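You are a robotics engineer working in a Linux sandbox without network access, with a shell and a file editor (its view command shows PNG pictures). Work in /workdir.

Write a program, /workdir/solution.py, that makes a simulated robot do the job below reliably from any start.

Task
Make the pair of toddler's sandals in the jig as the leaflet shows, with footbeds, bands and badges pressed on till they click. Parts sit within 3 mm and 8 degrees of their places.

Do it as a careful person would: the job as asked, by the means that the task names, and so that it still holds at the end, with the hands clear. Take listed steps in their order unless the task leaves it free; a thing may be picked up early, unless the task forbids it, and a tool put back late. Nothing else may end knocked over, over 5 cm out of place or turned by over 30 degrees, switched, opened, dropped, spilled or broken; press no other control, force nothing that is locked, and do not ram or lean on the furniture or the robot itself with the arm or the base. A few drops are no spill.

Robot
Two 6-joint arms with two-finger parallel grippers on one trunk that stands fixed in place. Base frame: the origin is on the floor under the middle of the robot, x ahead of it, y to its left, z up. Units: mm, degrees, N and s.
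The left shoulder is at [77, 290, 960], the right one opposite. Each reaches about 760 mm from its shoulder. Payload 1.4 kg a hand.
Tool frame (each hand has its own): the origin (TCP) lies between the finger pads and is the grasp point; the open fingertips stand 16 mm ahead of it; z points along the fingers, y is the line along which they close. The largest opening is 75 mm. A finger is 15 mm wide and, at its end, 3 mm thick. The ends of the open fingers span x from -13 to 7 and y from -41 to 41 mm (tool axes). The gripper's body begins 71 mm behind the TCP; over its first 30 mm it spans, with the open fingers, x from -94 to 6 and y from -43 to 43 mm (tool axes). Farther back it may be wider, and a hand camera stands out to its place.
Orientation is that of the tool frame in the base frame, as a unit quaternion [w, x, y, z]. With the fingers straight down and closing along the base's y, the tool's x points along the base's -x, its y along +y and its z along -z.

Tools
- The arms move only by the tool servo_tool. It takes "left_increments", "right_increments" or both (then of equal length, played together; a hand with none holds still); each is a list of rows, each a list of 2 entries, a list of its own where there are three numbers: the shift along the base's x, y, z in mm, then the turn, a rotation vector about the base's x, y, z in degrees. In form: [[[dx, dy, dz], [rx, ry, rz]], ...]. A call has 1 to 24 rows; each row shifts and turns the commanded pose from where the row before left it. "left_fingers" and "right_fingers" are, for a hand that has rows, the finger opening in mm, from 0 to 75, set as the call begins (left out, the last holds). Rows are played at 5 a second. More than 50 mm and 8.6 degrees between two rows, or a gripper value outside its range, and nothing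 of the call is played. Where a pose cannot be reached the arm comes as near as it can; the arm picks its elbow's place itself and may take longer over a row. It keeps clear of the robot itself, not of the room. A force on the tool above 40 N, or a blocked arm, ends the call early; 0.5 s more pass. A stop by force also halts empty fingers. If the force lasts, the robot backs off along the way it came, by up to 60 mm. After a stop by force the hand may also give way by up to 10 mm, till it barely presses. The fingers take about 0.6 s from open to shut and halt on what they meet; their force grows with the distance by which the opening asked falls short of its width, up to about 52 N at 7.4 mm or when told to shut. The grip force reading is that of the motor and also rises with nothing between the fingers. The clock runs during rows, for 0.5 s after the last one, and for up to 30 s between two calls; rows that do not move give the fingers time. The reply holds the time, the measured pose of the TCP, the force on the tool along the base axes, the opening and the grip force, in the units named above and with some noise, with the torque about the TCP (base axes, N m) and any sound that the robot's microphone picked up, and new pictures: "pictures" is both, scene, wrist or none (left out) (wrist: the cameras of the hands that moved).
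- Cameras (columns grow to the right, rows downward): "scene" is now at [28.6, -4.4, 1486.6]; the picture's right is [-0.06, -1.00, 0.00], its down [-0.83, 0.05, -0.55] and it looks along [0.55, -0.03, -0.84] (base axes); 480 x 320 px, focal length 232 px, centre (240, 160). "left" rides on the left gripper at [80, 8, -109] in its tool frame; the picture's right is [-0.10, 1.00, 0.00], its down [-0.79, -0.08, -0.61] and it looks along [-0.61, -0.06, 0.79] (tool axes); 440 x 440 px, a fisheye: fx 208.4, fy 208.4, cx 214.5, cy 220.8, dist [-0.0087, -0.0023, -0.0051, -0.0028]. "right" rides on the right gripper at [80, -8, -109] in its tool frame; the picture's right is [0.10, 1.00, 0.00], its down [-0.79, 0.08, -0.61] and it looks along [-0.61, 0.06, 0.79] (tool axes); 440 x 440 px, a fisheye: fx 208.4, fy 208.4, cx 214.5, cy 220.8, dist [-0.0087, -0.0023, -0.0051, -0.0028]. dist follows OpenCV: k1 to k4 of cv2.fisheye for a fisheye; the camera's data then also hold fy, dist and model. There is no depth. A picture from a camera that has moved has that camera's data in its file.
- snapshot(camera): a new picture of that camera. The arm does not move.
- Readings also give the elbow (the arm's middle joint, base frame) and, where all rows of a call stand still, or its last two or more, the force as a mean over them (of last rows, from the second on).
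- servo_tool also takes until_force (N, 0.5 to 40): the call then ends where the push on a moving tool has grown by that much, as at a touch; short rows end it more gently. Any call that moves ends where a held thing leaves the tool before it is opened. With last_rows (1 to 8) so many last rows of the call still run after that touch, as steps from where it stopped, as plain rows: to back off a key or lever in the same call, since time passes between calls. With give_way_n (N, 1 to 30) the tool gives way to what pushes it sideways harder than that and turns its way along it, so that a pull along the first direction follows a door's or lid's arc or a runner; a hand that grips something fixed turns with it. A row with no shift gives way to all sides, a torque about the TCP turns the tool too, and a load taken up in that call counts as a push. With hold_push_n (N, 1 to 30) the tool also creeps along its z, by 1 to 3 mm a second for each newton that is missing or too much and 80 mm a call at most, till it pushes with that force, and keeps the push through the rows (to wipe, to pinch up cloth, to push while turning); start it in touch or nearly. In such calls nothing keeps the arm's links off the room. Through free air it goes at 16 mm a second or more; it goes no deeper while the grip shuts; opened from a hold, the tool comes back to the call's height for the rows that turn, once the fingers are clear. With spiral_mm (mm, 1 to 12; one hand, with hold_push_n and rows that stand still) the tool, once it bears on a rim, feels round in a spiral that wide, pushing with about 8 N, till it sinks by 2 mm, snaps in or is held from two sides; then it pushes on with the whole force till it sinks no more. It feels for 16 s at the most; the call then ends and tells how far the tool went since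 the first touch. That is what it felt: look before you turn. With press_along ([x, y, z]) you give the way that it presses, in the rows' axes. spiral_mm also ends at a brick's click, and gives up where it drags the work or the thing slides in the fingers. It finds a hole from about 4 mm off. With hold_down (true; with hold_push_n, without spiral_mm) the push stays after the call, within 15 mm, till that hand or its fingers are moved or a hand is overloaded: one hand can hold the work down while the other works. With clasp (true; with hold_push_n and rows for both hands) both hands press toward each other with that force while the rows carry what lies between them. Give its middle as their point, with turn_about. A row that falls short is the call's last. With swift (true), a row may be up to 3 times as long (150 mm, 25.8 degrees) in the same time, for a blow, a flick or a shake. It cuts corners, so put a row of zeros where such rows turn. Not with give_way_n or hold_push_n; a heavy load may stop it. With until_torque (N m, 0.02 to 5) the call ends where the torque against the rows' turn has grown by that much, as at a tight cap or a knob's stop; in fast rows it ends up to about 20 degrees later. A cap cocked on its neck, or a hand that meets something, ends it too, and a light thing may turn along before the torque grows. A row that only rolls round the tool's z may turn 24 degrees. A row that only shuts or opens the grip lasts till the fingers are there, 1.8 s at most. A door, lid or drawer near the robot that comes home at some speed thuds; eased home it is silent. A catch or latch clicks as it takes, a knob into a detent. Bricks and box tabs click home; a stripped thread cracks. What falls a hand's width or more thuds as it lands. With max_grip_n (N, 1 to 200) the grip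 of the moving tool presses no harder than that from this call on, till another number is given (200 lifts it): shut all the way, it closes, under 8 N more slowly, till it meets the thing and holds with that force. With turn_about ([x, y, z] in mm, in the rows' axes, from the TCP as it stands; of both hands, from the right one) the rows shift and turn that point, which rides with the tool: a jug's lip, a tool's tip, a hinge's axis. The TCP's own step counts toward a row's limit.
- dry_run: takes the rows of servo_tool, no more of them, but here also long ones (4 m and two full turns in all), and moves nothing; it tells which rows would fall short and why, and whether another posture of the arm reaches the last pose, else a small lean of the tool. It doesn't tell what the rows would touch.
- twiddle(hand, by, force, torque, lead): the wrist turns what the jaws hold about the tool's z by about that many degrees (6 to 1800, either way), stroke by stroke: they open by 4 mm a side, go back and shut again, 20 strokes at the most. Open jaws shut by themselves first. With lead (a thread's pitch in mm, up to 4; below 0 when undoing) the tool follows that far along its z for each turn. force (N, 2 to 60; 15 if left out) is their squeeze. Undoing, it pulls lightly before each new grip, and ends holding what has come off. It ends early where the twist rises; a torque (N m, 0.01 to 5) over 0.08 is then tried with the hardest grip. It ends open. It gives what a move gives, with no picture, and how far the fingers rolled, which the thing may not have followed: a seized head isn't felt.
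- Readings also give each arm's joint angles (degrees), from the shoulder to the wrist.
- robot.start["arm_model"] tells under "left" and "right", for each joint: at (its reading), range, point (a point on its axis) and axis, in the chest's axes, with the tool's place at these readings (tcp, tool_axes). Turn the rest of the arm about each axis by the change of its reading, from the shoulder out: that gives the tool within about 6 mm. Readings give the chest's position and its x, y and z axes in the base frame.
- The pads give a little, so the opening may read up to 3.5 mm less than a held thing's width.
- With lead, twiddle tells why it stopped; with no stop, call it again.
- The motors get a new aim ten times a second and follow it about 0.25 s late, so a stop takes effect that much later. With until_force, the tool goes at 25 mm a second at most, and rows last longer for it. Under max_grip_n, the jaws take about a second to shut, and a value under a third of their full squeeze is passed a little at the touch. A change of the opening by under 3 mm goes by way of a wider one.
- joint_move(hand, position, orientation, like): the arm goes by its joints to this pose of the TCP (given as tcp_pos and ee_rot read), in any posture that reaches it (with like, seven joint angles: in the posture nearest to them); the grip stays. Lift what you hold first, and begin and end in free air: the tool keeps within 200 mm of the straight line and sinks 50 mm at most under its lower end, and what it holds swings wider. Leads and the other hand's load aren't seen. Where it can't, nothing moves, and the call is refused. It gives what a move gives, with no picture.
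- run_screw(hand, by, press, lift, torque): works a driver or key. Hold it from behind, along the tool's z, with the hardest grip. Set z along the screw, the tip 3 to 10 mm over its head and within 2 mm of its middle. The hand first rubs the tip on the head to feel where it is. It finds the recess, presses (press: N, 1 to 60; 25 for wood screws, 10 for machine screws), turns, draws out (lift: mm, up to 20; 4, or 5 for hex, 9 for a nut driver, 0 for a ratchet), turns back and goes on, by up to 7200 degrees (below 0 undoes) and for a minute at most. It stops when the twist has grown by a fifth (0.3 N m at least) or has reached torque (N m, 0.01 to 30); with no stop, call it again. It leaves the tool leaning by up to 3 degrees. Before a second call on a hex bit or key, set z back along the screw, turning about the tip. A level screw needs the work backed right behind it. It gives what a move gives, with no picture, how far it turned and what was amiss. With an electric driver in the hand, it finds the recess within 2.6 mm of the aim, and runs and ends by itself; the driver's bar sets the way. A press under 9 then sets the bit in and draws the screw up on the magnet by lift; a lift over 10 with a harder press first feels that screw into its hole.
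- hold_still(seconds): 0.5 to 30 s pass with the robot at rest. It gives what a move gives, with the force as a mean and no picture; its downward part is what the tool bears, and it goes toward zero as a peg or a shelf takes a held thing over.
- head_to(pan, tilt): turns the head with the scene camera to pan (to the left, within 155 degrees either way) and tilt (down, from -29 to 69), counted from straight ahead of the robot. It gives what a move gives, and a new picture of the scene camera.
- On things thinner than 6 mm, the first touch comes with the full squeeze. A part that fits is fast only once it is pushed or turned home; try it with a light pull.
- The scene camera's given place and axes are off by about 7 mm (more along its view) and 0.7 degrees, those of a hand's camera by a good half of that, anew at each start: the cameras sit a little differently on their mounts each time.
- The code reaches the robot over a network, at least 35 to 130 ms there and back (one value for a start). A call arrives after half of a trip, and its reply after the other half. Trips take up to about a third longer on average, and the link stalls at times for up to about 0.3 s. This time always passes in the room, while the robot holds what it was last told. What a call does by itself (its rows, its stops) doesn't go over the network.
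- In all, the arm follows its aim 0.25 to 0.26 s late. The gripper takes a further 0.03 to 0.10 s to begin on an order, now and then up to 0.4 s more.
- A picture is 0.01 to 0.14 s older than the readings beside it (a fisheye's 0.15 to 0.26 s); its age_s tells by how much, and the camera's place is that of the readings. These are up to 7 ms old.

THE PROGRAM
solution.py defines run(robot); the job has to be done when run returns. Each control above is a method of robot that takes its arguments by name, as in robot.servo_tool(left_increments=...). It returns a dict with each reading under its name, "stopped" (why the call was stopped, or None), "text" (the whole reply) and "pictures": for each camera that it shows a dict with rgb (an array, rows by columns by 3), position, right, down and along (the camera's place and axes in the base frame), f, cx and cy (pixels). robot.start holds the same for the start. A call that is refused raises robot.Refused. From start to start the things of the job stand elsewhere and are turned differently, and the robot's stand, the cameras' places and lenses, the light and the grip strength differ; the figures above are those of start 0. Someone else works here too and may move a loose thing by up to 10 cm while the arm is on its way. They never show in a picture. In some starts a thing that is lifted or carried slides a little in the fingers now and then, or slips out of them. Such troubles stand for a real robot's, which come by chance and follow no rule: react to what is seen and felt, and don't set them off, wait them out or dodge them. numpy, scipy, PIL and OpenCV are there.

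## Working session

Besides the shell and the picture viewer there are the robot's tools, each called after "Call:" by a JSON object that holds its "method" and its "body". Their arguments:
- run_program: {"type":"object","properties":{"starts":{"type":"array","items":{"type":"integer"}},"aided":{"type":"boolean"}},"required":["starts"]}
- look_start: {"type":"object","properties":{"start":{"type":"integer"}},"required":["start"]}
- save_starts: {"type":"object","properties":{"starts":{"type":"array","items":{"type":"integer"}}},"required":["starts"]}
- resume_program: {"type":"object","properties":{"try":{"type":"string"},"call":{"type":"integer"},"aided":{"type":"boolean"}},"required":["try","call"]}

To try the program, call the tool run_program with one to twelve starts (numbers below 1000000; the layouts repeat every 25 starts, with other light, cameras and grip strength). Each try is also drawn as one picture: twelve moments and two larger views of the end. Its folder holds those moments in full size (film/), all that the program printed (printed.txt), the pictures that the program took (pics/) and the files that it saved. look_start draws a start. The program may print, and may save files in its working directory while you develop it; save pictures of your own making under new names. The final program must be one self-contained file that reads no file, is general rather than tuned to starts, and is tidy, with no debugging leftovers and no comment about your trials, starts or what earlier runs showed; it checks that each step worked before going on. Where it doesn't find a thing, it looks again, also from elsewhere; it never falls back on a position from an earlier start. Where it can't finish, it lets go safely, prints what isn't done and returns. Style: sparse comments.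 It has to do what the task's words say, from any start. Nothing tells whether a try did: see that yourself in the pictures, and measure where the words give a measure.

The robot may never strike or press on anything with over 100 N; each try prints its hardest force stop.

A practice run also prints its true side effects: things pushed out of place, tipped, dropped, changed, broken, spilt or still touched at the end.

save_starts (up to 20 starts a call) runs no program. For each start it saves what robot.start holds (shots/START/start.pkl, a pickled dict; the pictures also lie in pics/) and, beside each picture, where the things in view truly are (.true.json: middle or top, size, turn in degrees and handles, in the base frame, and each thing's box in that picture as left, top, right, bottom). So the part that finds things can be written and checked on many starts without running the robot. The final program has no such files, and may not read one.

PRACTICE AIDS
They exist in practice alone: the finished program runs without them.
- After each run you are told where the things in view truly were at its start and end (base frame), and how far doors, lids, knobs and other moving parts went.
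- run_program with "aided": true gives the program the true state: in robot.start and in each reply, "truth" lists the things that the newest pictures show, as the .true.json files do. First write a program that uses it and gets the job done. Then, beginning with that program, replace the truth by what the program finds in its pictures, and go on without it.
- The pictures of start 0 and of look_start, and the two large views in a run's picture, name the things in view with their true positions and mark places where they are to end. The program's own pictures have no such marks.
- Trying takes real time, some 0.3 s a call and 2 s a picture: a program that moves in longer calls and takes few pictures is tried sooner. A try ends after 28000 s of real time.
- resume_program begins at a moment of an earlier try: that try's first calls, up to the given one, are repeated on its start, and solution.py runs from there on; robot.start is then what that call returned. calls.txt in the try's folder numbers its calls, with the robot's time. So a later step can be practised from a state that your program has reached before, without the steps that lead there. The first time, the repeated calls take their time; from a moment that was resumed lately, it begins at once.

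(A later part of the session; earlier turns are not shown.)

```bash
cd /workdir && cat src/g_plan.py && cat src/d_arm.py
```

```text
# ---------------------------------------------------------------- planning

def awkwardness(point):
    """How far a place is from where either arm works best."""
    return abs(np.hypot(point[0] - 60, abs(point[1]) - 300) - 385)


class Planner(Bench):
    """Chooses arms, grasps and spots."""
    margin = 5.0

    def cost(self, arm, T, width, things, margin=None):
        """How awkward it is to have the hand at T; infinite where it cannot be there."""
        margin = margin or self.margin
        if size(T[:2, 3] - self.arms[arm.side > 0].rest[:2, 3]) < 260 + 2 * margin:
            return np.inf
        if not (arm.reaches(T, margin) and arm.reaches(lifted(T, 55), margin) and self.in_sight(arm, T, T[:3, 3])):
            return np.inf
        room = self.room(T, width, things)
        if room < margin / 4 - 0.5 or put(T, TIP_CORNERS)[:, 2].min() - abs(T[2, 1]) * width / 2 < TABLE + 0.5:
            return np.inf
        q, span = arm.joints(T)
        strain = (q[5] / 110) ** 2 + max(span - 480, 0) / 30 + 12 * T[2, 1] ** 2 * (width > 0)
        sight = put(T, np.linspace(PINCH, MOUNT[arm.side][:3, 3], 16)[1:])
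        return 6 / np.clip(room, 0.5, 12) + strain + 1.5 * self.mishaps(arm, T) + 4 * (clearance(sight, things, T) < 0)

    def cheapest(self, arm, piece, where, G, width, things, margin=None):
        """The least cost of holding the piece at a place with the tool at G, and the twin pose that has it."""
        # A badge is best kept turned as its holder has it.
        return min(((self.cost(arm, where @ twin @ G, width, things, margin) + 10 * bool(k and piece.shape.floor), twin)
                    for k, twin in enumerate(piece.shape.twins())), key=lambda item: item[0])

    def around(self, piece):
        """What the hand must keep clear of at the piece."""
        in_place = size(piece.pose()[:3, 3] - piece.goal()[:3, 3]) < 25 and not piece.tipped()
        things = self.things(piece.stack() if in_place else [piece])
        return [thing for thing in things if thing[0] is not HOLDER or not piece.shape.floor]

    def holds(self, piece, where, things, choices=None):
        """The costs of the arms and grasps that can have the piece at a place."""
        costs = {(arm, grasp): self.cheapest(arm, piece, where, grasp.T, grasp.opening, things)[0] + grasp.cost
                 for arm, grasp in choices or itertools.product(self.arms, piece.grasps)}
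        return {choice: cost for choice, cost in costs.items() if cost < np.inf}

    def places(self, piece):
        """Places on the bench, the handiest first."""
        here = piece.centre()[:2]
        places = [here] + [put(self.jig, (x, y, 0))[:2] for x in range(-200, 161, 20) for y in range(-460, 461, 20)]
        return sorted((p for p in places if awkwardness(p) < 170),
                      key=lambda p: size(p - here) / 4 + size(p - self.jig[:2, 3]) / 4 + awkwardness(p))

    def spots(self, piece):
        """Free poses in which the piece can stand on the bench."""
        things = self.things([piece])
        for least, stride in ((16, 2), (8, 1)):
            for place, yaw in itertools.product(self.places(piece)[::stride], range(0, piece.shape.period or 1, 20)):
                spot = at(*place, TABLE, yaw) @ pose(-piece.shape.middle * (1, 1, 0))
                if self.space(piece.shape, spot, things) > least:
                    yield spot

    def stations(self, arm, piece):
        """Free places, each turned the way that lets the hand lean far both forward and back."""
        things, hands = self.things([piece]), [Grasp(Grip(0, 0, 0, 0, 4), lean).T for lean in (-32, 46)]
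        for least, place, swing in itertools.product((38, 22), self.places(piece)[::2], (0, -45, 45, -90, 90)):
            station = at(*place, TABLE, arm.bearing(place) + swing)
            if (all(self.cost(arm, station @ T, 75, things) < 5 for T in hands)
                    and self.space(piece.shape, station, things) > least):
                yield station

    def righted(self, arm, piece, grasp, station):
        """The cost and the pose of laying a piece down at a station, as upright as that grasp allows."""
        shape, things, choices = piece.shape, self.things([piece]), []
        for lean in range(-46, 59, 4):
            T = station @ Grasp(Grip(0, 0, 0, 0, 1), lean).T
            T = lifted(T, max(TABLE - put(T @ inv(grasp.T), shape.corners)[:, 2].min(), 0))
            tilt = tilt_of(T @ inv(grasp.T))
            fall = min(abs(tilt - rest) for rest in shape.rests + (0,) * (not shape.floor))
            choices.append((tilt / 10 + fall / (8 if shape.small else 4), T))
        return min(((cost + self.cost(arm, T, grasp.opening, things) / 3, T @ inv(grasp.T)) for cost, T in choices),
                   key=lambda choice: choice[0])

    def plan_turn(self, piece):
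        """An arm, a grasp and a spot that right a tipped piece, or else bring it to where that can be done."""
        plans, things = [], self.around(piece)
        for arm in self.arms:
            takes = [(self.cost(arm, piece.pose() @ grasp.T, grasp.opening, things), grasp) for grasp in piece.turning_grasps()]
            takes = [take for take in takes if take[0] < np.inf]
            for station in itertools.islice(self.stations(arm, piece), 1 if takes else 0):
                for cost, grasp in takes:
                    more, spot = self.righted(arm, piece, grasp, station)
                    plans.append((cost / 3 + more + (piece.pose() @ grasp.T)[2, 3] / 5, arm, grasp, spot))
        return min((plan for plan in plans if plan[0] < np.inf), key=lambda plan: plan[0], default=[None])[1:]

    def plan(self, piece):
        """An arm and a grasp for the piece, and a spot where it must be taken anew, if any."""
        if not piece.tipped():
            return self.plan_fit(piece)
        return piece.shape.floor and self.plan_fit(piece) or self.plan_turn(piece)

    def plan_fit(self, piece):
        takes = self.holds(piece, piece.pose(), self.around(piece))
        gives = self.holds(piece, piece.goal(), self.things(piece.stack()),
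                           [(arm, grasp) for arm in self.arms for grasp in piece.grasps if grasp.final])
        # The wrist yields when leaning fingers press down.
        gives = {choice: cost + max(choice[1].lean - 20, 0) / 4 for choice, cost in gives.items()}
        plans = [(takes[choice] + gives[choice], *choice, None) for choice in takes if choice in gives]
        loss = min([plan[0] for plan in plans], default=np.inf) - min(takes.values(), default=0) - min(gives.values(), default=0)
        # A badge cannot stand on the bench.
        if takes and gives and loss > 4.5 and not piece.shape.floor:
            choices = sorted(takes, key=takes.get)[:8] + sorted(gives, key=gives.get)[:5]
            for spot in self.spots(piece):
                costs = self.holds(piece, spot, self.things([piece]), choices)
                first = [(takes[choice] + costs[choice], *choice) for choice in costs if choice in takes]
                second = [gives[choice] + costs[choice] for choice in costs if choice in gives]
                if first and second:
                    cost, arm, grasp = min(first, key=lambda item: item[0])
                    plans.append((cost + min(second) + 3, arm, grasp, spot))
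                if len(plans) > 8:
                    break
        return min(plans, key=lambda plan: plan[0], default=[None])[1:]

    def pointing(self, point, things, way=STILL[:3], yaw=None):
        """The cost, arm and pose that put the shut fingertips on a point and draw them along a way."""
        best = np.inf, None, None
        for arm, lean, spin in itertools.product(self.arms, (8, 22, 35, 45, 52, 58, 63, 67), (0, 90, -90)):
            for swing in (0, -45, 45, -90, 90) if yaw is None else [wrap(yaw - arm.bearing(point))]:
                penalty = lean / (25 if way.any() else 8) + abs(swing) / 60 + abs(spin) / 90
                if penalty < best[0]:
                    T = hand_pose(point, arm.bearing(point) + swing, lean) @ pose((0, 0, -TIP), (0, 0, spin))
                    T = lifted(T, point[2] - put(T, TIP_CORNERS)[:, 2].min())
                    cost = penalty + self.cost(arm, T, 0, things, min(self.margin, 3))
                    for share in (1, 0.5):
                        cost += cost < best[0] and self.cost(arm, pose(way * share) @ T, 0, things, 1.8 * self.margin) / 2
                    best = min(best, (cost, arm, T), key=lambda item: item[0])
        return best

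    def strokes(self, piece):
        """Points to hook the piece at, ways to draw it, where it ends then and the yaw that the hand needs."""
        things, start = self.things([piece]), piece.pose()
        least = min(8, self.space(piece.shape, start, things) - 1)
        for (x, y, radius), side, turn in itertools.product(() if piece.tipped() else piece.hooks, range(0, 360, 20), (0, -30, 30)):
            ray = put(at(x, y, piece.shape.height - 5, side), lattice((radius * 0.6, radius * 1.4 + 8, 24), (0, 0, 1), (0, 0, 1)))
            point = next((p for p in ray if not radius or piece.shape.distance(EYE, [p]) > 3 + 0.8 * self.margin), None)
            if point is None or turn and radius < 20:
                continue
            yaw, end = heading(start) + side + turn, start
            step = put(at(0, 0, 0, yaw), (-10, 0, 0))
            for count in range(1, 10 if radius else 13):
                end = dragged(end, point if radius else (x, y, 0), piece.shape.middle, piece.shape.radius / 2, step)
                if self.space(piece.shape, end, things) < least:
                    break
                if count % 3 == 0:
                    yield put(start, point), step * (count + 1.2), end, yaw if radius else None

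    def plan_drag(self, piece):
        """An arm, its pose at the piece and a way that draw the piece to where a hand can take it."""
        things, choices = self.things([piece]), []
        for point, way, end, yaw in sorted(self.strokes(piece), key=lambda stroke: awkwardness(stroke[2][:2, 3])):
            cost, arm, T = self.pointing(point, things, way, yaw)
            if arm:
                takes = self.holds(piece, end, things)
                ease = min(takes.values()) - min(len(takes), 8) if takes else 20
                choices.append((ease + awkwardness(end[:2, 3]) / 30 + cost / 2 + size(way) / 100, arm, T, way, end))
            if len(choices) > 25:
                break
        return min(choices, key=lambda choice: choice[0], default=[None])[1:]

    def plan_room(self, piece):
        """A neighbour that is in the piece's way, an arm and a grasp for it, and a spot to move it to."""
        loose = [p for p in self.known() if p is not piece and not p.done and not p.shape.floor]
        for other in sorted(loose, key=lambda p: size(p.centre() - piece.centre()) + p.shape.radius)[:7]:
            here, other.base = other.base, None
            plan = self.plan(piece)
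            other.base = here
            takes = plan and self.holds(other, other.pose(), self.around(other))
            for spot in self.spots(other) if takes else ():
                if min(size(spot[:2, 3] - T[:2, 3]) for T in (piece.pose(), plan[2]) if T is not None) > 170:
                    costs = self.holds(other, spot, self.things([other]), takes)
                    if costs and min(costs.values()) < 3:
                        return other, *min(costs, key=lambda choice: costs[choice] + takes[choice]), spot
        return None


# ---------------------------------------------------------------- arms

STILL = np.zeros(6)
PLAY = 0.165
BODY_PATCH = np.s_[375:425, 190:250]
DETOURS = sorted(itertools.product(range(-200, 81, 10), range(-40, 41, 5)), key=lambda d: np.hypot(d[0], 2.5 * d[1]))
LOCAL_ERROR = (0.9, 0.9, 0.9, 0.2, 0.2, 0.2)


class Arm:
    """One arm: its readings, the model of where its tool truly is, and its moves."""

    def __init__(self, robot, belief, name):
        self.robot, self.belief, self.name = robot, belief, name
        self.side = 1 if name == 'left' else -1
        self.pivot = EYE
        self.rest = hand_pose((270, 290, 1020), 0, 8) if self.side > 0 else hand_pose((230, -510, 1020), -45, 8)
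        self.stand = belief.add((15, 15, 15, 1.2, 1.2, 2))
        self.zero = belief.add([2.2] * 6)
        self.sag = belief.add((0, 0.03, 0.03, 0.4, 0.4, 0), (0, 0.04, 0.04, 0.7, 0.7, 0))
        self.slack = belief.add([0.03], PLAY)
        self.local = belief.add(LOCAL_ERROR)
        self.mount = belief.add((3.1, 1.6, 3.7, 0.3, 0.3, 0.3))
        self.cells = np.r_[self.stand, self.zero, self.sag, self.slack, self.local]
        self.reading = self.held = self.holding = self.grasp = self.gripped = None
        self.trail, self.clicks, self.popped = 0.0, 0, False
        self.grey = 3 * robot.start['pictures'][name]['rgb'][BODY_PATCH].mean(axis=(0, 1))
        self.read(robot.start)

    def read(self, reply):
        w, x, y, z = reply[self.name + '_ee_rot']
        T = pose(reply[self.name + '_tcp_pos'], np.degrees(Rotation.from_quat([x, y, z, w]).as_rotvec()))
        q = joints_for(T, self.side)[0]
        if self.reading is not None:
            moved = gap(self.reading, T)
            self.belief.fade(self.local, np.exp(-size(moved[:3]) / 300 - size(moved[3:]) / 60 - 0.01), LOCAL_ERROR)
            # The first joint has play: the link trails its motor.
            self.trail = np.clip(self.trail - (q[0] - self.q[0]) / PLAY, -1, 1)
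        self.reply, self.reading, self.q = reply, T, q
        self.load = weight_torques(q, self.side)
        self.force = np.array(reply[self.name + '_force'])
        self.width = reply[self.name + '_width']

    def listen(self, reply):
        """Count the catches that are heard to take, less those that come undone."""
        sounds = str(reply.get('heard'))
        self.clicks += sounds.count('snap') + sounds.count('click') - sounds.count('pop')
        self.popped |= 'pop' in sounds

    def world(self, x):
        return nudge(self.pivot, x[self.stand]) @ inv(self.pivot)

    def tool(self, x=None):
        x = self.belief.x if x is None else x
        q = self.q + x[self.zero] + x[self.sag] * self.load
        q[:1] += x[self.slack] * self.trail
        return nudge(self.world(x) @ chain(q, self.side)[-1], x[self.local])

    def tips(self, x=None):
        """The height of the fingertips."""
        return put(self.tool(x), TIP_CORNERS)[:, 2].min()

    def camera(self, x=None):
        x = self.belief.x if x is None else x
        return self.tool(x) @ nudge(MOUNT[self.side], x[self.mount])

    def bearing(self, point):
        return np.degrees(np.arctan2(point[1] - 300 * self.side, point[0] - 60))

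    def posed(self, q):
        other = copy.copy(self)
        other.q, other.load = q, weight_torques(q, self.side)
        return other

    def joints(self, T):
        """The joint readings at which the tool truly is at T, and the span of the arm there."""
        x = self.belief.x
        q, span = joints_for(inv(self.world(x)) @ T, self.side)
        return q - x[self.zero] - x[self.sag] * weight_torques(q, self.side), span

    def follows(self, P, margin=2.0):
        """Whether a command is within the joints' ranges and clear of the robot's own platform."""
        q, span = joints_for(P, self.side)
        if span > 514 - margin or np.any((q < JOINT_RANGE[:, 0] + margin) | (q > JOINT_RANGE[:, 1] - margin)):
            return False
        x, y, z = put(P, hand_points(75)).T
        return not np.any((x < 166 + margin) & (np.abs(y) < 450) & (z < 858) | (np.hypot(x - 60, np.abs(y) - 300) < 82))

    def reaches(self, T, margin=4.0):
        return joints_for(T, self.side)[1] < 545 and self.follows(self.command(T), margin)

    def doubt(self, T):
        """How much a picture taken at T would tell about the arm's errors."""
        J = self.belief.twists(self.posed(self.joints(T)[0]).camera, np.r_[self.stand, self.zero, self.sag, self.mount])
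        J = np.vstack([J[:3] * 280, J[3:] + np.cross(J[:3].T, T[:3, 3]).T])
        return np.linalg.slogdet(np.eye(6) + J @ self.belief.P @ J.T)[1]

    def command(self, T):
        """The pose that the readings show while the tool truly is at T."""
        q = joints_for(T, self.side)[0]
        return chain(q, self.side)[-1] @ inv(self.posed(q).tool()) @ T

    def play(self, rows, width=None, **options):
        """Play rows of shifts and turns; returns why the robot stopped them, or None."""
        if width is not None:
            options[self.name + '_fingers'] = float(np.clip(width, 0, 75))
        for k in range(0, len(rows), 24):
            options[self.name + '_increments'] = [[row[:3].tolist(), row[3:].tolist()] for row in rows[k:k + 24]]
            try:
                reply = self.robot.servo_tool(**options)
            except self.robot.Refused as refusal:
                raise Trouble(f'the {self.name} arm refused a move: {refusal}') from None
            self.read(reply)
            self.listen(reply)
            if reply['stopped'] or 'out of reach' in reply['text']:
                return reply['stopped'] or 'out of reach'
        return None

    def shift(self, step, pace=25.0, rest=2, **options):
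        step = np.r_[step, np.zeros(6 - len(step))]
        count = int(max(size(step[:3]) / pace, size(step[3:]) / 7)) + 1
        return self.play([step / count] * count + [STILL] * rest, **options)

    def step_to(self, T):
        """The change of the command that brings the tool to T, play and the command's lead included."""
        now, goal = self.joints(self.tool())[0], self.joints(T)[0]
        if abs(goal[0] - now[0]) > 0.03:
            goal[0] += self.belief.x[self.slack][0] * (self.trail + np.sign(goal[0] - now[0]))
        return gap(chain(now, self.side)[-1], chain(goal, self.side)[-1])

    def move(self, T, **options):
        return self.shift(self.step_to(T), **options)

    def settle(self, T, within, point=(0, 0, 0)):
        """Creep until a point that rides on the tool is where it would be with the tool at T.

        The joints stick and slip, so each small step lands a little differently.
        """
        for k in range(10):
            miss = put(T, point) - put(self.tool(), point)
            if max(size(miss[:2]), abs(miss[2]) / 2, size(gap(self.tool(), T)[3:]) / 1.3) < within * (1 + k / 10):
                return
            if size(miss) > 25 or self.shift(self.step_to(T) * (0.75 if size(miss) < 3 else 1)):
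                raise Trouble(f'the {self.name} arm met something')

    def eased(self, T, rise, clear):
        """A pose near T at its safe height, leaned or drawn in or out till the arm can have it."""
        outward = unit(np.r_[T[:2, 3] - (60, 300 * self.side), 0])
        for shift, lean in DETOURS:
            P = nudge(T, np.r_[outward * shift, np.cross(outward, UP) * lean])
            P = lifted(P, rise(P))
            if self.reaches(P, 3) and clear(P):
                return P
        return lifted(T, rise(T))

    def travel(self, T, rise, clear, **options):
        """Up to the safe height, across in joint space, and down to T."""
        last = self.joints(T)[0]
        count = int(max(np.abs(last - self.q).max() / 3, size(gap(self.tool(), T)[:3]) / 10)) + 1
        joints = np.linspace(self.q, last, count + 1)
        way = [self.eased(self.posed(q).tool(), rise, clear) for q in joints]
        heights = np.array([P[2, 3] for P in way])
        safe = ndimage.maximum_filter1d(heights, 5)
        safe[[0, -1]] = np.maximum(safe[[0, -1]], (self.tool()[2, 3], T[2, 3]))
        way = [lifted(P, more) for P, more in zip(way, safe - heights)]
        path = [self.reading] + [self.command(P) for P in way + [T]]
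        steps = np.array([gap(A, B) for A, B in zip(path, path[1:])])
        # The first joint slows down before it stops, or its link would be thrown across the play.
        turn = np.r_[0, np.abs(np.diff(joints[:, 0])) / (0.5 + 0.4 * np.abs(joints[1:, 0] - last[0])), 0]
        time = np.r_[0, np.cumsum(np.max([size(steps[:, :3]) / (20 if self.held else 40), size(steps[:, 3:]) / 8, turn], axis=0))]
        places = np.interp(np.linspace(0, time[-1], int(time[-1]) + 2), time, np.arange(len(path)))
        path = [nudge(path[k], steps[k] * (place - k)) for place in places for k in [min(int(place), len(steps) - 1)]]
        stopped = self.play([gap(A, B) for A, B in zip(path, path[1:])] + [STILL] * 2, **options)
        if stopped or size(gap(self.tool(), T)[:3]) > 30:
            raise Trouble(f'the {self.name} arm did not get to its goal: {stopped or "it was held back"}')

    def emptied(self):
        """Whether the fingers have lost what they held."""
        return self.held is not None and self.width < self.holding - 7

    def feel_down(self, depth, stray=np.inf):
        """Sink slowly by at most that depth; returns whether the tool met something.

        The joints' friction can stop a move as well, so only a second stop at one height counts.
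        """
        start, last, clicks = self.reading[:3, 3], np.inf, self.clicks
        for force in (6, 9, 9, 10, 11, 12):
            stopped = self.shift((0, 0, start[2] - depth - self.reading[2, 3]), pace=1.5, rest=0, until_force=force)
            if not stopped or self.emptied():
                return False
            if last - self.reading[2, 3] < 1.2 or self.clicks > clicks or size(self.reading[:2, 3] - start[:2]) > stray:
                break
            last = self.reading[2, 3]
        return True

    def push(self, force, rows=(STILL,) * 3, **options):
        """Keep pushing down with that force while the rows are played."""
        self.play(rows, hold_push_n=force, press_along=[0, 0, -1], **options)

    def unload(self):
        for _ in range(5):
            if self.force[2] > 5:
                self.shift((0, 0, (self.force[2] - 2) / 2))

    def snapshot(self):
        reply = self.robot.snapshot(camera=self.name)
        self.listen(reply)
        picture = reply['pictures'][self.name]
        self.grey += picture['rgb'][BODY_PATCH].mean(axis=(0, 1))
        view = View(picture, self.grey)
        view.T = self.camera()
        return view

    def solids(self):
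        T = self.tool()
        return [(prism, T) for prism in gripper_shape(self.width)]


def track(arm, view, parts, others=(), reaches=(6, 4, 3, 2, 2), fingers=False):
    """Fit the parts' edges to the view, update the belief and note the share found of each part."""
    belief = arm.belief
    prior, P = belief.x.copy(), belief.P
    camera = belief.twists(arm.camera, np.r_[arm.cells, arm.mount])
    items = [(part.shape.colour, 1.5 if part.shape.small else 0.25, part.pose, part.twists() - camera) for part in parts]
    if fingers:
        items.append(('dark', 0.2, arm.tool, belief.twists(arm.tool, arm.cells) - camera))
    gripper = gripper_shape(arm.width)
    for k, reach in enumerate(reaches):
        view.T = arm.camera()
        if k % 2 == 0:
            solids = {p: (p.shape, p.pose()) for p in (*parts, *others) if p.shape is not PLATE}
            hand = [(prism, arm.tool()) for prism in gripper]
            edges = [visible_edges(view, part.shape, part.pose(), hand + [s for p, s in solids.items() if p is not part])
                     for part in parts] + [finger_edges(arm.width)] * fingers
        H, b, shares = np.zeros_like(P), np.zeros_like(prior), []
        for (colour, blur, where, J), found in zip(items, edges):
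            info, pull, share = edge_terms(view, colour, blur, where(), found, reach)
            H += J.T @ info @ J
            b += J.T @ pull
            shares.append(share)
        after = np.linalg.solve(np.eye(len(P)) + P @ H, P)
        belief.x = prior + after @ (b + H @ (belief.x - prior))
    belief.P = (after + after.T) / 2
    view.T = arm.camera()
    for part, share, found in zip(parts, shares, edges):
        part.share, part.extent = share, found[-1].sum()
```

```bash
cd /workdir && cat src/f_bench.py
```

```text
# ---------------------------------------------------------------- the bench

WALL = 540.0
BADGE_SPACING = 61.0
Sighting = collections.namedtuple('Sighting', 'score shape T weight')


def clearance(points, things, T):
    """How far the points keep from the things around a hand at T."""
    return min((shape.distance(where, points) for shape, where in things
                if size(put(where, shape.middle) - T[:3, 3]) < 170 + shape.radius), default=np.inf)


class Bench:
    """What is known about the jig and the things around it, and the looking that tells it."""

    def __init__(self, robot):
        self.robot, self.belief = robot, Belief()
        self.arms = [Arm(robot, self.belief, name) for name in ('left', 'right')]
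        self.pieces, self.fixed, self.obstacles, self.failures = [], [], {}, []
        self.vantages = itertools.cycle(((0, 0, 300), (40, -70, 260), (-30, 60, 240)))
        self.busy = self.jig = self.leaflet = None

    def park(self, arm):
        self.go(arm, arm.rest, width=75)

    def go(self, arm, T, **options):
        """Take the hand to T, round the leaflet; a load is carried low, a bare hand goes over everything."""
        load = put(arm.held.local(), arm.held.shape.samples[::4, :3]) if arm.held else np.zeros((0, 3))
        points = np.vstack([hand_points(round(arm.width) if arm.held else 75), load])
        things = self.things([arm.held]) + self.rims()
        top = max([put(where, shape.corners)[:, 2].max() for shape, where in things] + [TABLE + 65])

        def rise(P):
            placed = put(P, points)
            if not arm.held:
                return max(top + 25 - placed[:, 2].min(), 0)
            under = relief[tuple(np.clip(np.int32(placed[:, :2].T / 5 + 200), 0, 399))]
            return 20 + arm.held.shape.radius / 10 + (under - placed[:, 2]).max()

        relief = np.full((400, 400), TABLE)
        for shape, where in things if arm.held else ():
            corners = put(where, shape.corners)
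            mask = cv2.fillConvexPoly(np.zeros((400, 400), np.uint8), cv2.convexHull(np.int32(corners[:, 1::-1] / 5 + 200)), 1)
            relief = np.maximum(relief, cv2.dilate(mask, cv2.getStructuringElement(cv2.MORPH_ELLIPSE, (11, 11))) * corners[:, 2].max())
        arm.travel(T, rise, lambda P: self.inside(put(P, points)) > 15, **options)

    def inside(self, points):
        """How far the points keep from the wall and the leaflet."""
        if self.jig is None:
            return np.inf
        return min(WALL - put(inv(self.jig), points)[:, 1].max(), LEAFLET.distance(self.leaflet, points) - 6)

    def in_sight(self, arm, T, point):
        """Whether the camera of a hand at T sees the point past the robot's own platform."""
        x, y, z = put(inv(arm.world(self.belief.x)), np.linspace(put(T, MOUNT[arm.side][:3, 3]), point, 24)).T
        return not np.any((x < 166) & (np.abs(y) < 450) & (z < 850))

    def mishaps(self, arm, T):
        """How often things have lately gone wrong with the hand over that place, turned that way."""
        return sum(hand is arm and size(F[:2, 3] - T[:2, 3]) < 20 and size(gap(F, T)[3:]) < 6 for hand, F in self.failures)

    def use(self, arm):
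        """Get the other arm out of the way."""
        if self.busy not in (None, arm):
            self.park(self.busy)
        self.busy = arm

    def find_jig(self):
        for pan in (None, 0, 25, -25):
            reply = self.robot.snapshot(camera='scene') if pan is None else self.robot.head_to(pan=pan, tilt=58)
            rgb = reply['pictures']['scene']['rgb'] + 1.0
            view = View(reply['pictures']['scene'], np.median(rgb / rgb.sum(axis=2, keepdims=True), axis=(0, 1)))
            score, T = self.match_plate(view, [], at(490, 0, TABLE), 450)
            if score > 0.7:
                return self.set_jig(T, view)
        raise Trouble('the jig is not in sight')

    def match_plate(self, view, solids, near, within):
        found = [match_blob(view, blob, PLATE, TABLE, solids) for blob in view.blobs('wood') if blob.sum() > 600]
        found = [(score, at(*T[:3, 3], wrap(heading(T), 180))) for score, T in found]
        return max((item for item in found if size(gap(near, item[1]) * (1, 1, 0, 0, 0, within / 20)) < within),
                   key=lambda item: item[0], default=(0, EYE))

    def set_jig(self, T, view):
        self.jig = T
        self.fixed = [Part(self.belief, 'jig', PLATE, T)]
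        self.fixed += [Part(self.belief, 'rim', rim_shape(side), T @ at(SEAT_X, side * SEAT_Y, PLATE_HEIGHT))
                       for side in (1, -1)]
        self.pieces = parts_list(self.belief, self.fixed[0])
        self.obstacles = {NEXT_JOB: T}
        for arm in self.arms:
            arm.pivot = T
        self.arms[0].rest = hand_pose((270, min(T[1, 3] + WALL - 130, 480), 1020), 10, 8)
        # The leaflet's stand is what hides the bench behind the jig.
        grid = np.mgrid[0:view.light.shape[1]:2, 0:view.light.shape[0]:2].reshape(2, -1).T
        x, y = put(inv(T), view.on_level(grid, TABLE))[:, :2].T
        grid = grid[(x > 120) & (x < 340) & (np.abs(y) < 330)]
        rays, seen = view.rays(grid), view.like('table')[grid[:, 1], grid[:, 0]] < 0.5
        p = climb(lambda p: overlap(LEAFLET.blocks(T @ at(p[0], p[1], 0, p[2]), view.T[:3, 3], rays), seen),
                  np.array([255.0, 0, 0]), (2, 3, 0.6), (4,) * 7 + (2, 2, 2, 1, 1, 1))[1]
        self.leaflet = T @ at(p[0], p[1], 0, p[2])

    def viewpoint(self, arm, point, distance, swing, lean, roll=0.0):
        """A tool pose whose camera has the point in clear view, below the fingers."""
        back = np.array([0.24, 0, -0.97]) * distance - (80, 0, -109)
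        return hand_pose(point, arm.bearing(point) + swing, lean, roll) @ pose(back)

    def calibrate(self, arm):
        """Learn the camera's mount from the fingers and the arm's errors from views of the jig."""
        self.use(arm)
        centre = put(self.jig, (-10, 0, PLATE_HEIGHT))
        views = [self.viewpoint(arm, centre, *choice) for choice in itertools.product(
            (280, 240), (0, -35, 35, -70, 70), (5, 15, 25, 35, 45), (0, -12, 12))]
        views = [T for T in views if T[2, 3] > TABLE + 115 and self.room(T, 75, []) > 40]
        for k in range(6):
            ranked = sorted(views, key=lambda T: 8 * T[2, 2] - arm.doubt(T)) if k else views
            self.go(arm, next(T for T in ranked if arm.reaches(T, 10)))
            view = arm.snapshot()
            if k < 2:
                track(arm, view, [], reaches=(12, 10, 8, 6, 4, 3, 2, 2), fingers=True)
            if k == 0:
                score, T = self.match_plate(view, arm.solids(), self.jig, 90)
                if score > 0.6:
                    self.belief.x[arm.stand] += gap(T, self.jig)
            track(arm, view, self.fixed[:1], self.fixed, reaches=(24, 18, 12, 8, 6, 4, 3, 2))
            track(arm, view, self.fixed[1:], fingers=k > 1)

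    def known(self):
        return [piece for piece in self.pieces if piece.base is not None]

    def things(self, ignore):
        return [(p.shape, p.pose()) for p in self.known() + self.fixed[:1] if p not in ignore] + list(self.obstacles.items())

    def rims(self):
        return [(rim.shape, rim.pose()) for rim in self.fixed[1:]]

    def room(self, T, width, things):
        """How far a hand at T keeps from the wall, the leaflet, the bench and the things on it."""
        points = put(T, hand_points(round(width)))
        return min(self.inside(points), points[hand_points(round(width))[:, 2] < -30, 2].min() - TABLE,
                   clearance(points, things, T))

    def space(self, shape, T, things, floor=TABLE):
        """How far a shape that lies at T keeps from the things around it and from the bench's edges."""
        def outline(shape, T):
            return put(T, shape.samples[::3, :3]) * (1, 1, 0) + (0, 0, floor + 4)

        points = outline(shape, T)
        x, y, _ = put(inv(self.jig), points).T
        gaps = [self.inside(points), x.min() + 240, 510 - y.max()]
        for other, where in things:
            if size(put(where, other.middle) - T[:3, 3]) < other.radius + shape.radius + 50:
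                gaps += [other.distance(where, points), shape.distance(T, outline(other, where))]
        return min(gaps)

    def look_at(self, point, distance, swings=(0, -25, 25, -50, 50)):
        """Bring a camera to where it sees the point well; returns that arm and the view."""
        arms = sorted(self.arms, key=lambda a: abs(point[1] - 300 * a.side) - 150 * (a is self.busy))
        for mishaps, arm in itertools.product((0, 2, np.inf), arms):
            for farther, lean, swing in itertools.product((0, 50, 110), (8, 16, 24, 32, 40, 48), swings):
                T = self.viewpoint(arm, point, distance + farther, swing, lean)
                if (arm.reaches(T, 8) and T[2, 3] > TABLE + 75 and self.in_sight(arm, T, point)
                        and self.mishaps(arm, T) <= mishaps and self.room(T, 75, self.things([])) > 20):
                    self.use(arm)
                    self.go(arm, T, width=75)
                    return arm, arm.snapshot()
        raise Trouble('no camera gets a view of that place')

    def on_bench(self, point):
        x, y, _ = put(inv(self.jig), point)
        return -260 < x < 300 and -610 < y < 530 and LEAFLET.distance(self.leaflet, [point]) > -5

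    def backdrop(self, colour):
        """What may be taken for a piece of that colour: the leaflet, and the floor and wall beyond the bench."""
        return [(BEYOND, self.jig), (LEAFLET, self.leaflet)] * (colour == 'white')

    def sightings(self, arm, view, shapes, near=None, within=np.inf):
        """For each blob in the view that no known piece explains, the shapes that it may be."""
        found, solids, eye = [], arm.solids(), view.T[:3, 3]
        for colour in sorted({shape.colour for shape in shapes}):
            known = [(p.shape, p.pose()) for p in self.known() if p.shape.colour == colour]
            for blob in view.blobs(colour, self.backdrop(colour)):
                pixels = np.argwhere(blob)[:, ::-1]
                point = view.on_level(pixels.mean(axis=0), TABLE + 15)
                area = len(pixels) * (size(point - eye) / view.focal[0]) ** 2
                if not self.on_bench(point) or (near is not None and size(point[:2] - near[:2]) > within):
                    continue
                if hidden(eye, view.rays(pixels[::len(pixels) // 60 + 1]), np.inf, known).mean() > 0.3:
                    continue
                for shape in shapes:
                    if shape.colour == colour and 0.2 < area / shape.radius ** 2 < 5:
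                        score, T = match_blob(view, blob, shape, TABLE + shape.floor, solids + self.backdrop(colour))
                        rays = put(T, shape.corners) - eye
                        shown = np.mean(view.shows(view.project(eye + rays)) & ~hidden(eye, rays, 1, solids))
                        if score > 0.4:
                            found.append(Sighting(score, shape, T, shown ** 3 * (350 / size(T[:3, 3] - eye)) ** 2))
        return found

    def survey(self):
        """Look over the whole bench and share out the blobs among the missing pieces."""
        found, wanted = [], [piece for piece in self.pieces if piece.base is None]
        dx, dy, distance = next(self.vantages)
        for y, x in ((380, -130), (380, 110), (170, 110), (130, -130), (-130, -130), (-170, 110), (-390, 110), (-390, -130)):
            arm, view = self.look_at(put(self.jig, (x + dx, y + dy, 0)), distance)
            found += self.sightings(arm, view, {piece.shape for piece in wanted})
        places = []
        for item in sorted(found, key=lambda item: -item.weight * item.score ** 6):
            same = [place for place in places if place[0].shape.colour == item.shape.colour
                    and size(place[0].T[:2, 3] - item.T[:2, 3]) < 14 + 0.45 * item.shape.radius]
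            same[0].append(item) if same else places.append([item])
        flowers = [place[0].T[:2, 3] for place in places if place[0].shape.colour == 'purple']
        scores, poses = np.zeros((len(places), len(wanted))), {}
        for (k, place), (n, piece) in itertools.product(enumerate(places), enumerate(wanted)):
            items = [item for item in place if item.shape is piece.shape]
            if items:
                T = poses[k, n] = items[0].T
                weights = np.array([item.weight * item.score ** 4 for item in items])
                scores[k, n] = weights @ [item.score for item in items] / (weights.sum() + 0.02)
                scores[k, n] += 2e-5 * piece.side * put(inv(self.jig), T[:3, 3])[1]
                if piece.shape.floor:
                    # The badges stand side by side in their holder.
                    scores[k, n] += 0.3 * any(abs(size(T[:2, 3] - flower) - BADGE_SPACING) < 9 for flower in flowers)
        for k, n in zip(*linear_sum_assignment(np.where(scores > 0.45, scores, 0), maximize=True)):
            if scores[k, n] > 0.45:
                self.sight(wanted[n], poses[k, n])
                say('survey', wanted[n].name, scores[k, n], poses[k, n][:3, 3], heading(poses[k, n]))
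        badges = [piece.centre() for piece in self.known() if piece.shape.floor]
        if len(badges) == 2 and HOLDER not in self.obstacles:
            self.obstacles[HOLDER] = at(*np.mean(badges, axis=0)[:2], TABLE, heading(self.jig))

    def sight(self, piece, T):
        if piece.shape.floor:
            T = at(*T[:3, 3], heading(self.jig))
        piece.locate(T, (6, 6, 0.2, 0.1, 0.1, 8 * bool(piece.shape.period)))
        piece.ground = TABLE + (HOLDER.height if piece.shape.floor else 0)

    def resight(self, arm, view, piece):
        """Look for a missing piece near where it was."""
        found = self.sightings(arm, view, [piece.shape], piece.last_seen, 190)
        best = max(found, key=lambda item: item.score * item.weight ** 0.1, default=None)
        say('resight', piece.name, [(round(item.score, 2), round(item.weight, 2), item.T[:3, 3]) for item in found])
        if best and best.score > 0.56 and best.weight > 0.3:
            self.sight(piece, best.T)

    def register(self, arm, view, reaches):
        """Fit the jig and what is built in it."""
        parts = self.fixed + [p for p in self.pieces if p.done and not (p.shape.small or p.covered)]
        track(arm, view, parts, self.known(), reaches)
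        say('watch', {p.name: p.share and round(float(p.share), 2) for p in parts}, self.belief.x[arm.local])

    def stray(self, arm, view, shape, near, lines):
        """The silhouette of the likeliest blob of the shape's colour that no known piece explains.

        It must lie near that point and on the earlier lines of sight.
        """
        eye, found = view.T[:3, 3], []
        ignore = [(p.shape, nudge(p.pose(), np.r_[shift, 0, 0, 0])) for p in self.known() if p.shape.colour == shape.colour
                  for shift in lattice((-2, 2, 2), (-2, 2, 2), (-2, 2, 2))] + self.backdrop(shape.colour)
        for blob in view.blobs(shape.colour, ignore):
            ray = unit(view.rays(np.argwhere(blob)[:, ::-1]).mean(axis=0))
            point = meeting(lines + [(eye, ray)])
            area = blob.sum() * (size(point - eye) / view.focal[0] / shape.radius) ** 2
            if (0.25 < area < 8 and self.on_bench(point) and size(point[:2] - near[:2]) < 190 and -15 < point[2] - TABLE < 130
                    and size(np.cross(point - eye, ray)) < 6 + shape.radius / 2):
                found.append((blob.sum() / (size(point[:2] - near[:2]) + 60), blob))
        if found:
            return Silhouette(view, max(found, key=lambda item: item[0])[1], arm.solids() + ignore, self.things([]))

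    def hunt(self, piece):
        """Look from three sides for a piece that may have tipped over or landed on something."""
        shape, near, views, looks, lines = piece.shape, piece.last_seen, [], [], []
        for distance, swings in ((270, (0, -25, 25, -50, 50)), (180, (-45, -30, -15, 0, 25)), (180, (45, 30, 15, 0, -25)),
                                 (150, (0, -15, 15, -30, 30))):
            arm, view = self.look_at(near, distance, swings)
            if size(near[:2] - self.jig[:2, 3]) < 200:
                self.register(arm, view, (7, 5, 4, 3, 2, 2))
            look = self.stray(arm, view, shape, near, lines)
            if look and look.seen.any():
                views.append(view)
                looks.append(look)
                lines.append(look.line(look.seen))
                near = meeting(lines)
        if len(looks) < 2:
            return
        on_plate = int(PLATE.distance(self.jig, [(*near[:2], TABLE + 5)]) < 0)
        floor = TABLE + PLATE_HEIGHT * on_plate

        def likeliest(tilts, resting):
            upright = match_views(looks, shape, (0,), floor, resting)
            tipped = match_views(looks, shape, tilts, floor, resting) if tilts else upright
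            say('hunt', piece.name, len(looks), resting, upright[0], tipped[0], put(upright[1], shape.middle), heading(upright[1]), put(tipped[1], shape.middle), tipped[1][:3, 2])
            return upright if upright[0] > tipped[0] - (0.06 if shape.small and not (resting or shape.floor) else 0.03) else tipped

        score, T = likeliest((10, 35, 60, 90) + (130, 170) * (180 in shape.rests), False)
        for other in self.pieces:
            if other.shape.colour == shape.colour and not (other is piece or other.done or shape.small):
                rival, where = match_views(looks, other.shape, (0,), floor, False)
                say('rival', other.name, rival, score)
                if rival > max(score + 0.02, 0.8):
                    piece.last_seen = None if other.base is None else other.centre()
                    self.sight(other, at(*where[:2, 3], TABLE, heading(where)))
                    raise Trouble(f'that is the {other.name}')
        resting = self.space(shape, T, self.things(self.fixed[:on_plate]) + self.rims(), floor) > -1
        if resting:
            score, T = likeliest(shape.rests, True)
        if shape in (MODULE, SQUEAKER) and upside_down(views, shape, T):
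            T = T @ pose((0, 0, shape.height), (0, 180, 0))
        if score > 0.55:
            turn = heading(T) - heading(self.jig)
            piece.locate(T @ at(0, 0, 0, wrap(turn, shape.period or 360) - turn), (1.5, 1.5, 1, 1, 1, 3))
            piece.ground = TABLE if resting and not on_plate else None
            if tilt_of(T) < 10 and abs(T[2, 3] - TABLE - shape.floor) < 5 and self.space(shape, T, [(PLATE, self.jig)]) > -5:
                self.sight(piece, at(*T[:2, 3], TABLE + shape.floor, heading(T)))

    def find(self, piece):
        if piece.last_seen is not None:
            self.hunt(piece)
        if piece.base is None:
            self.survey()
        if piece.base is None:
            raise Trouble(f'the {piece.name} is not in sight')

    def tint(self, arm, view, piece):
        """How much of a piece the view shows, and how much of that has its colour."""
        points = put(piece.pose(), (piece.shape.samples[::2, :3] - piece.shape.middle) * 0.85 + piece.shape.middle)
        pixels, eye = view.project(points), view.T[:3, 3]
        solids = arm.solids() + [(p.shape, p.pose()) for p in self.known() if p is not piece]
        shown = view.shows(pixels) & ~hidden(eye, points - eye, 1, solids)
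        return shown.mean(), sample(view.like(piece.shape.colour), pixels[shown]).mean() if shown.any() else 0.0

    def notice(self, arm, view):
        """Keep up with loose pieces that someone has moved."""
        for piece in [p for p in self.known() if not p.done and not p.holder and size(p.centre() - view.T[:3, 3]) < 300]:
            shown, tint = self.tint(arm, view, piece)
            if shown > 0.7 and tint < 0.08:
                say('gone', piece.name)
                piece.lose()
                self.resight(arm, view, piece)

    def fitted(self, arm, view, piece):
        """The share of the piece's edges that the last fit found; none where its colour is missing."""
        return (piece.share or 0.0) * (self.tint(arm, view, piece)[1] > 0.15)

    def confirm(self, arm, view, piece):
        """Fit a loose piece to the view, where it is believed to lie or else where its colour shows."""
        def fits(least):
            saved = self.belief.save()
            parts = [piece] + self.fixed[:int(size(piece.centre()[:2] - self.jig[:2, 3]) < 260)]
            track(arm, view, parts, self.known() + self.fixed, (9, 6, 4, 3, 2, 2))
            say('confirm', piece.name, piece.share or 0, piece.centre(), 'tint', self.tint(arm, view, piece))
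            if self.fitted(arm, view, piece) > least:
                return True
            self.belief.restore(saved)
            piece.lose()

        standing = piece.standing()
        if self.tint(arm, view, piece)[0] < 0.2 or fits(0.5 if not standing else 0.6 if piece.shape.small else 0.72):
            return
        if standing:
            self.resight(arm, view, piece)
        if piece.base is None or not fits(0.5):
            raise Trouble(f'the {piece.name} is not where it was')

    def refit(self, arm, view, piece, sigma):
        """Fit a piece that may have slid up or down and shifted by about sigma."""
        others = [p for p in self.known() if p.done or not piece.holder]
        saved, back = self.belief.save(), (arm.tool() if piece.holder else EYE)[:3, :3].T
        up, right = np.r_[back @ UP, 0, 0, 0], np.r_[0, 0, 0, back @ view.T[:3, 0]]
        # A piece that stays put in the hand looks the same each time, so only its first picture counts.
        seen = piece.share is not None
        track(arm, view, [piece], others, (3, 2, 2))
        share, extent = self.fitted(arm, view, piece), piece.extent
        best = share + 0.1, share, saved if seen else self.belief.save(), None
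        for shift, pitch in itertools.product((0, -3.5, 3.5, -7, 7), (0,) if piece.shape.small else (0, -9, 9)):
            if best[0] > 0.9 + 0.1 * (shift == pitch == 0):
                break
            self.belief.restore(saved)
            # The outline of a small piece tells next to nothing of its distance and its tilt.
            noise = np.minimum(sigma, (0.7, 0.7, 0.7, 0.5, 0.5, 9)) if piece.shape.small else sigma
            self.belief.loosen(piece.cells, np.vstack([np.diag(noise), 2.5 * up]))
            self.belief.x[piece.cells] += up * shift + right * pitch
            track(arm, view, [piece], others, (7, 4, 3, 2))
            share = self.fitted(arm, view, piece)
            score = share * min(1, (piece.extent + 3) / (extent + 1))
            best = max(best, (score, share, self.belief.save(), (shift, pitch)), key=lambda fit: fit[0])
        piece.share = best[1]
        self.belief.restore(best[2])
        say('refit', piece.name, best[1], best[3], self.belief.x[piece.cells])

    def examine(self, piece):
        if len(self.failures) > 1 and not piece.shape.small:
            piece.lose()
            self.find(piece)
        arm, view = self.look_at(piece.centre(), 190)
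        self.confirm(arm, view, piece)
        self.notice(arm, view)
```

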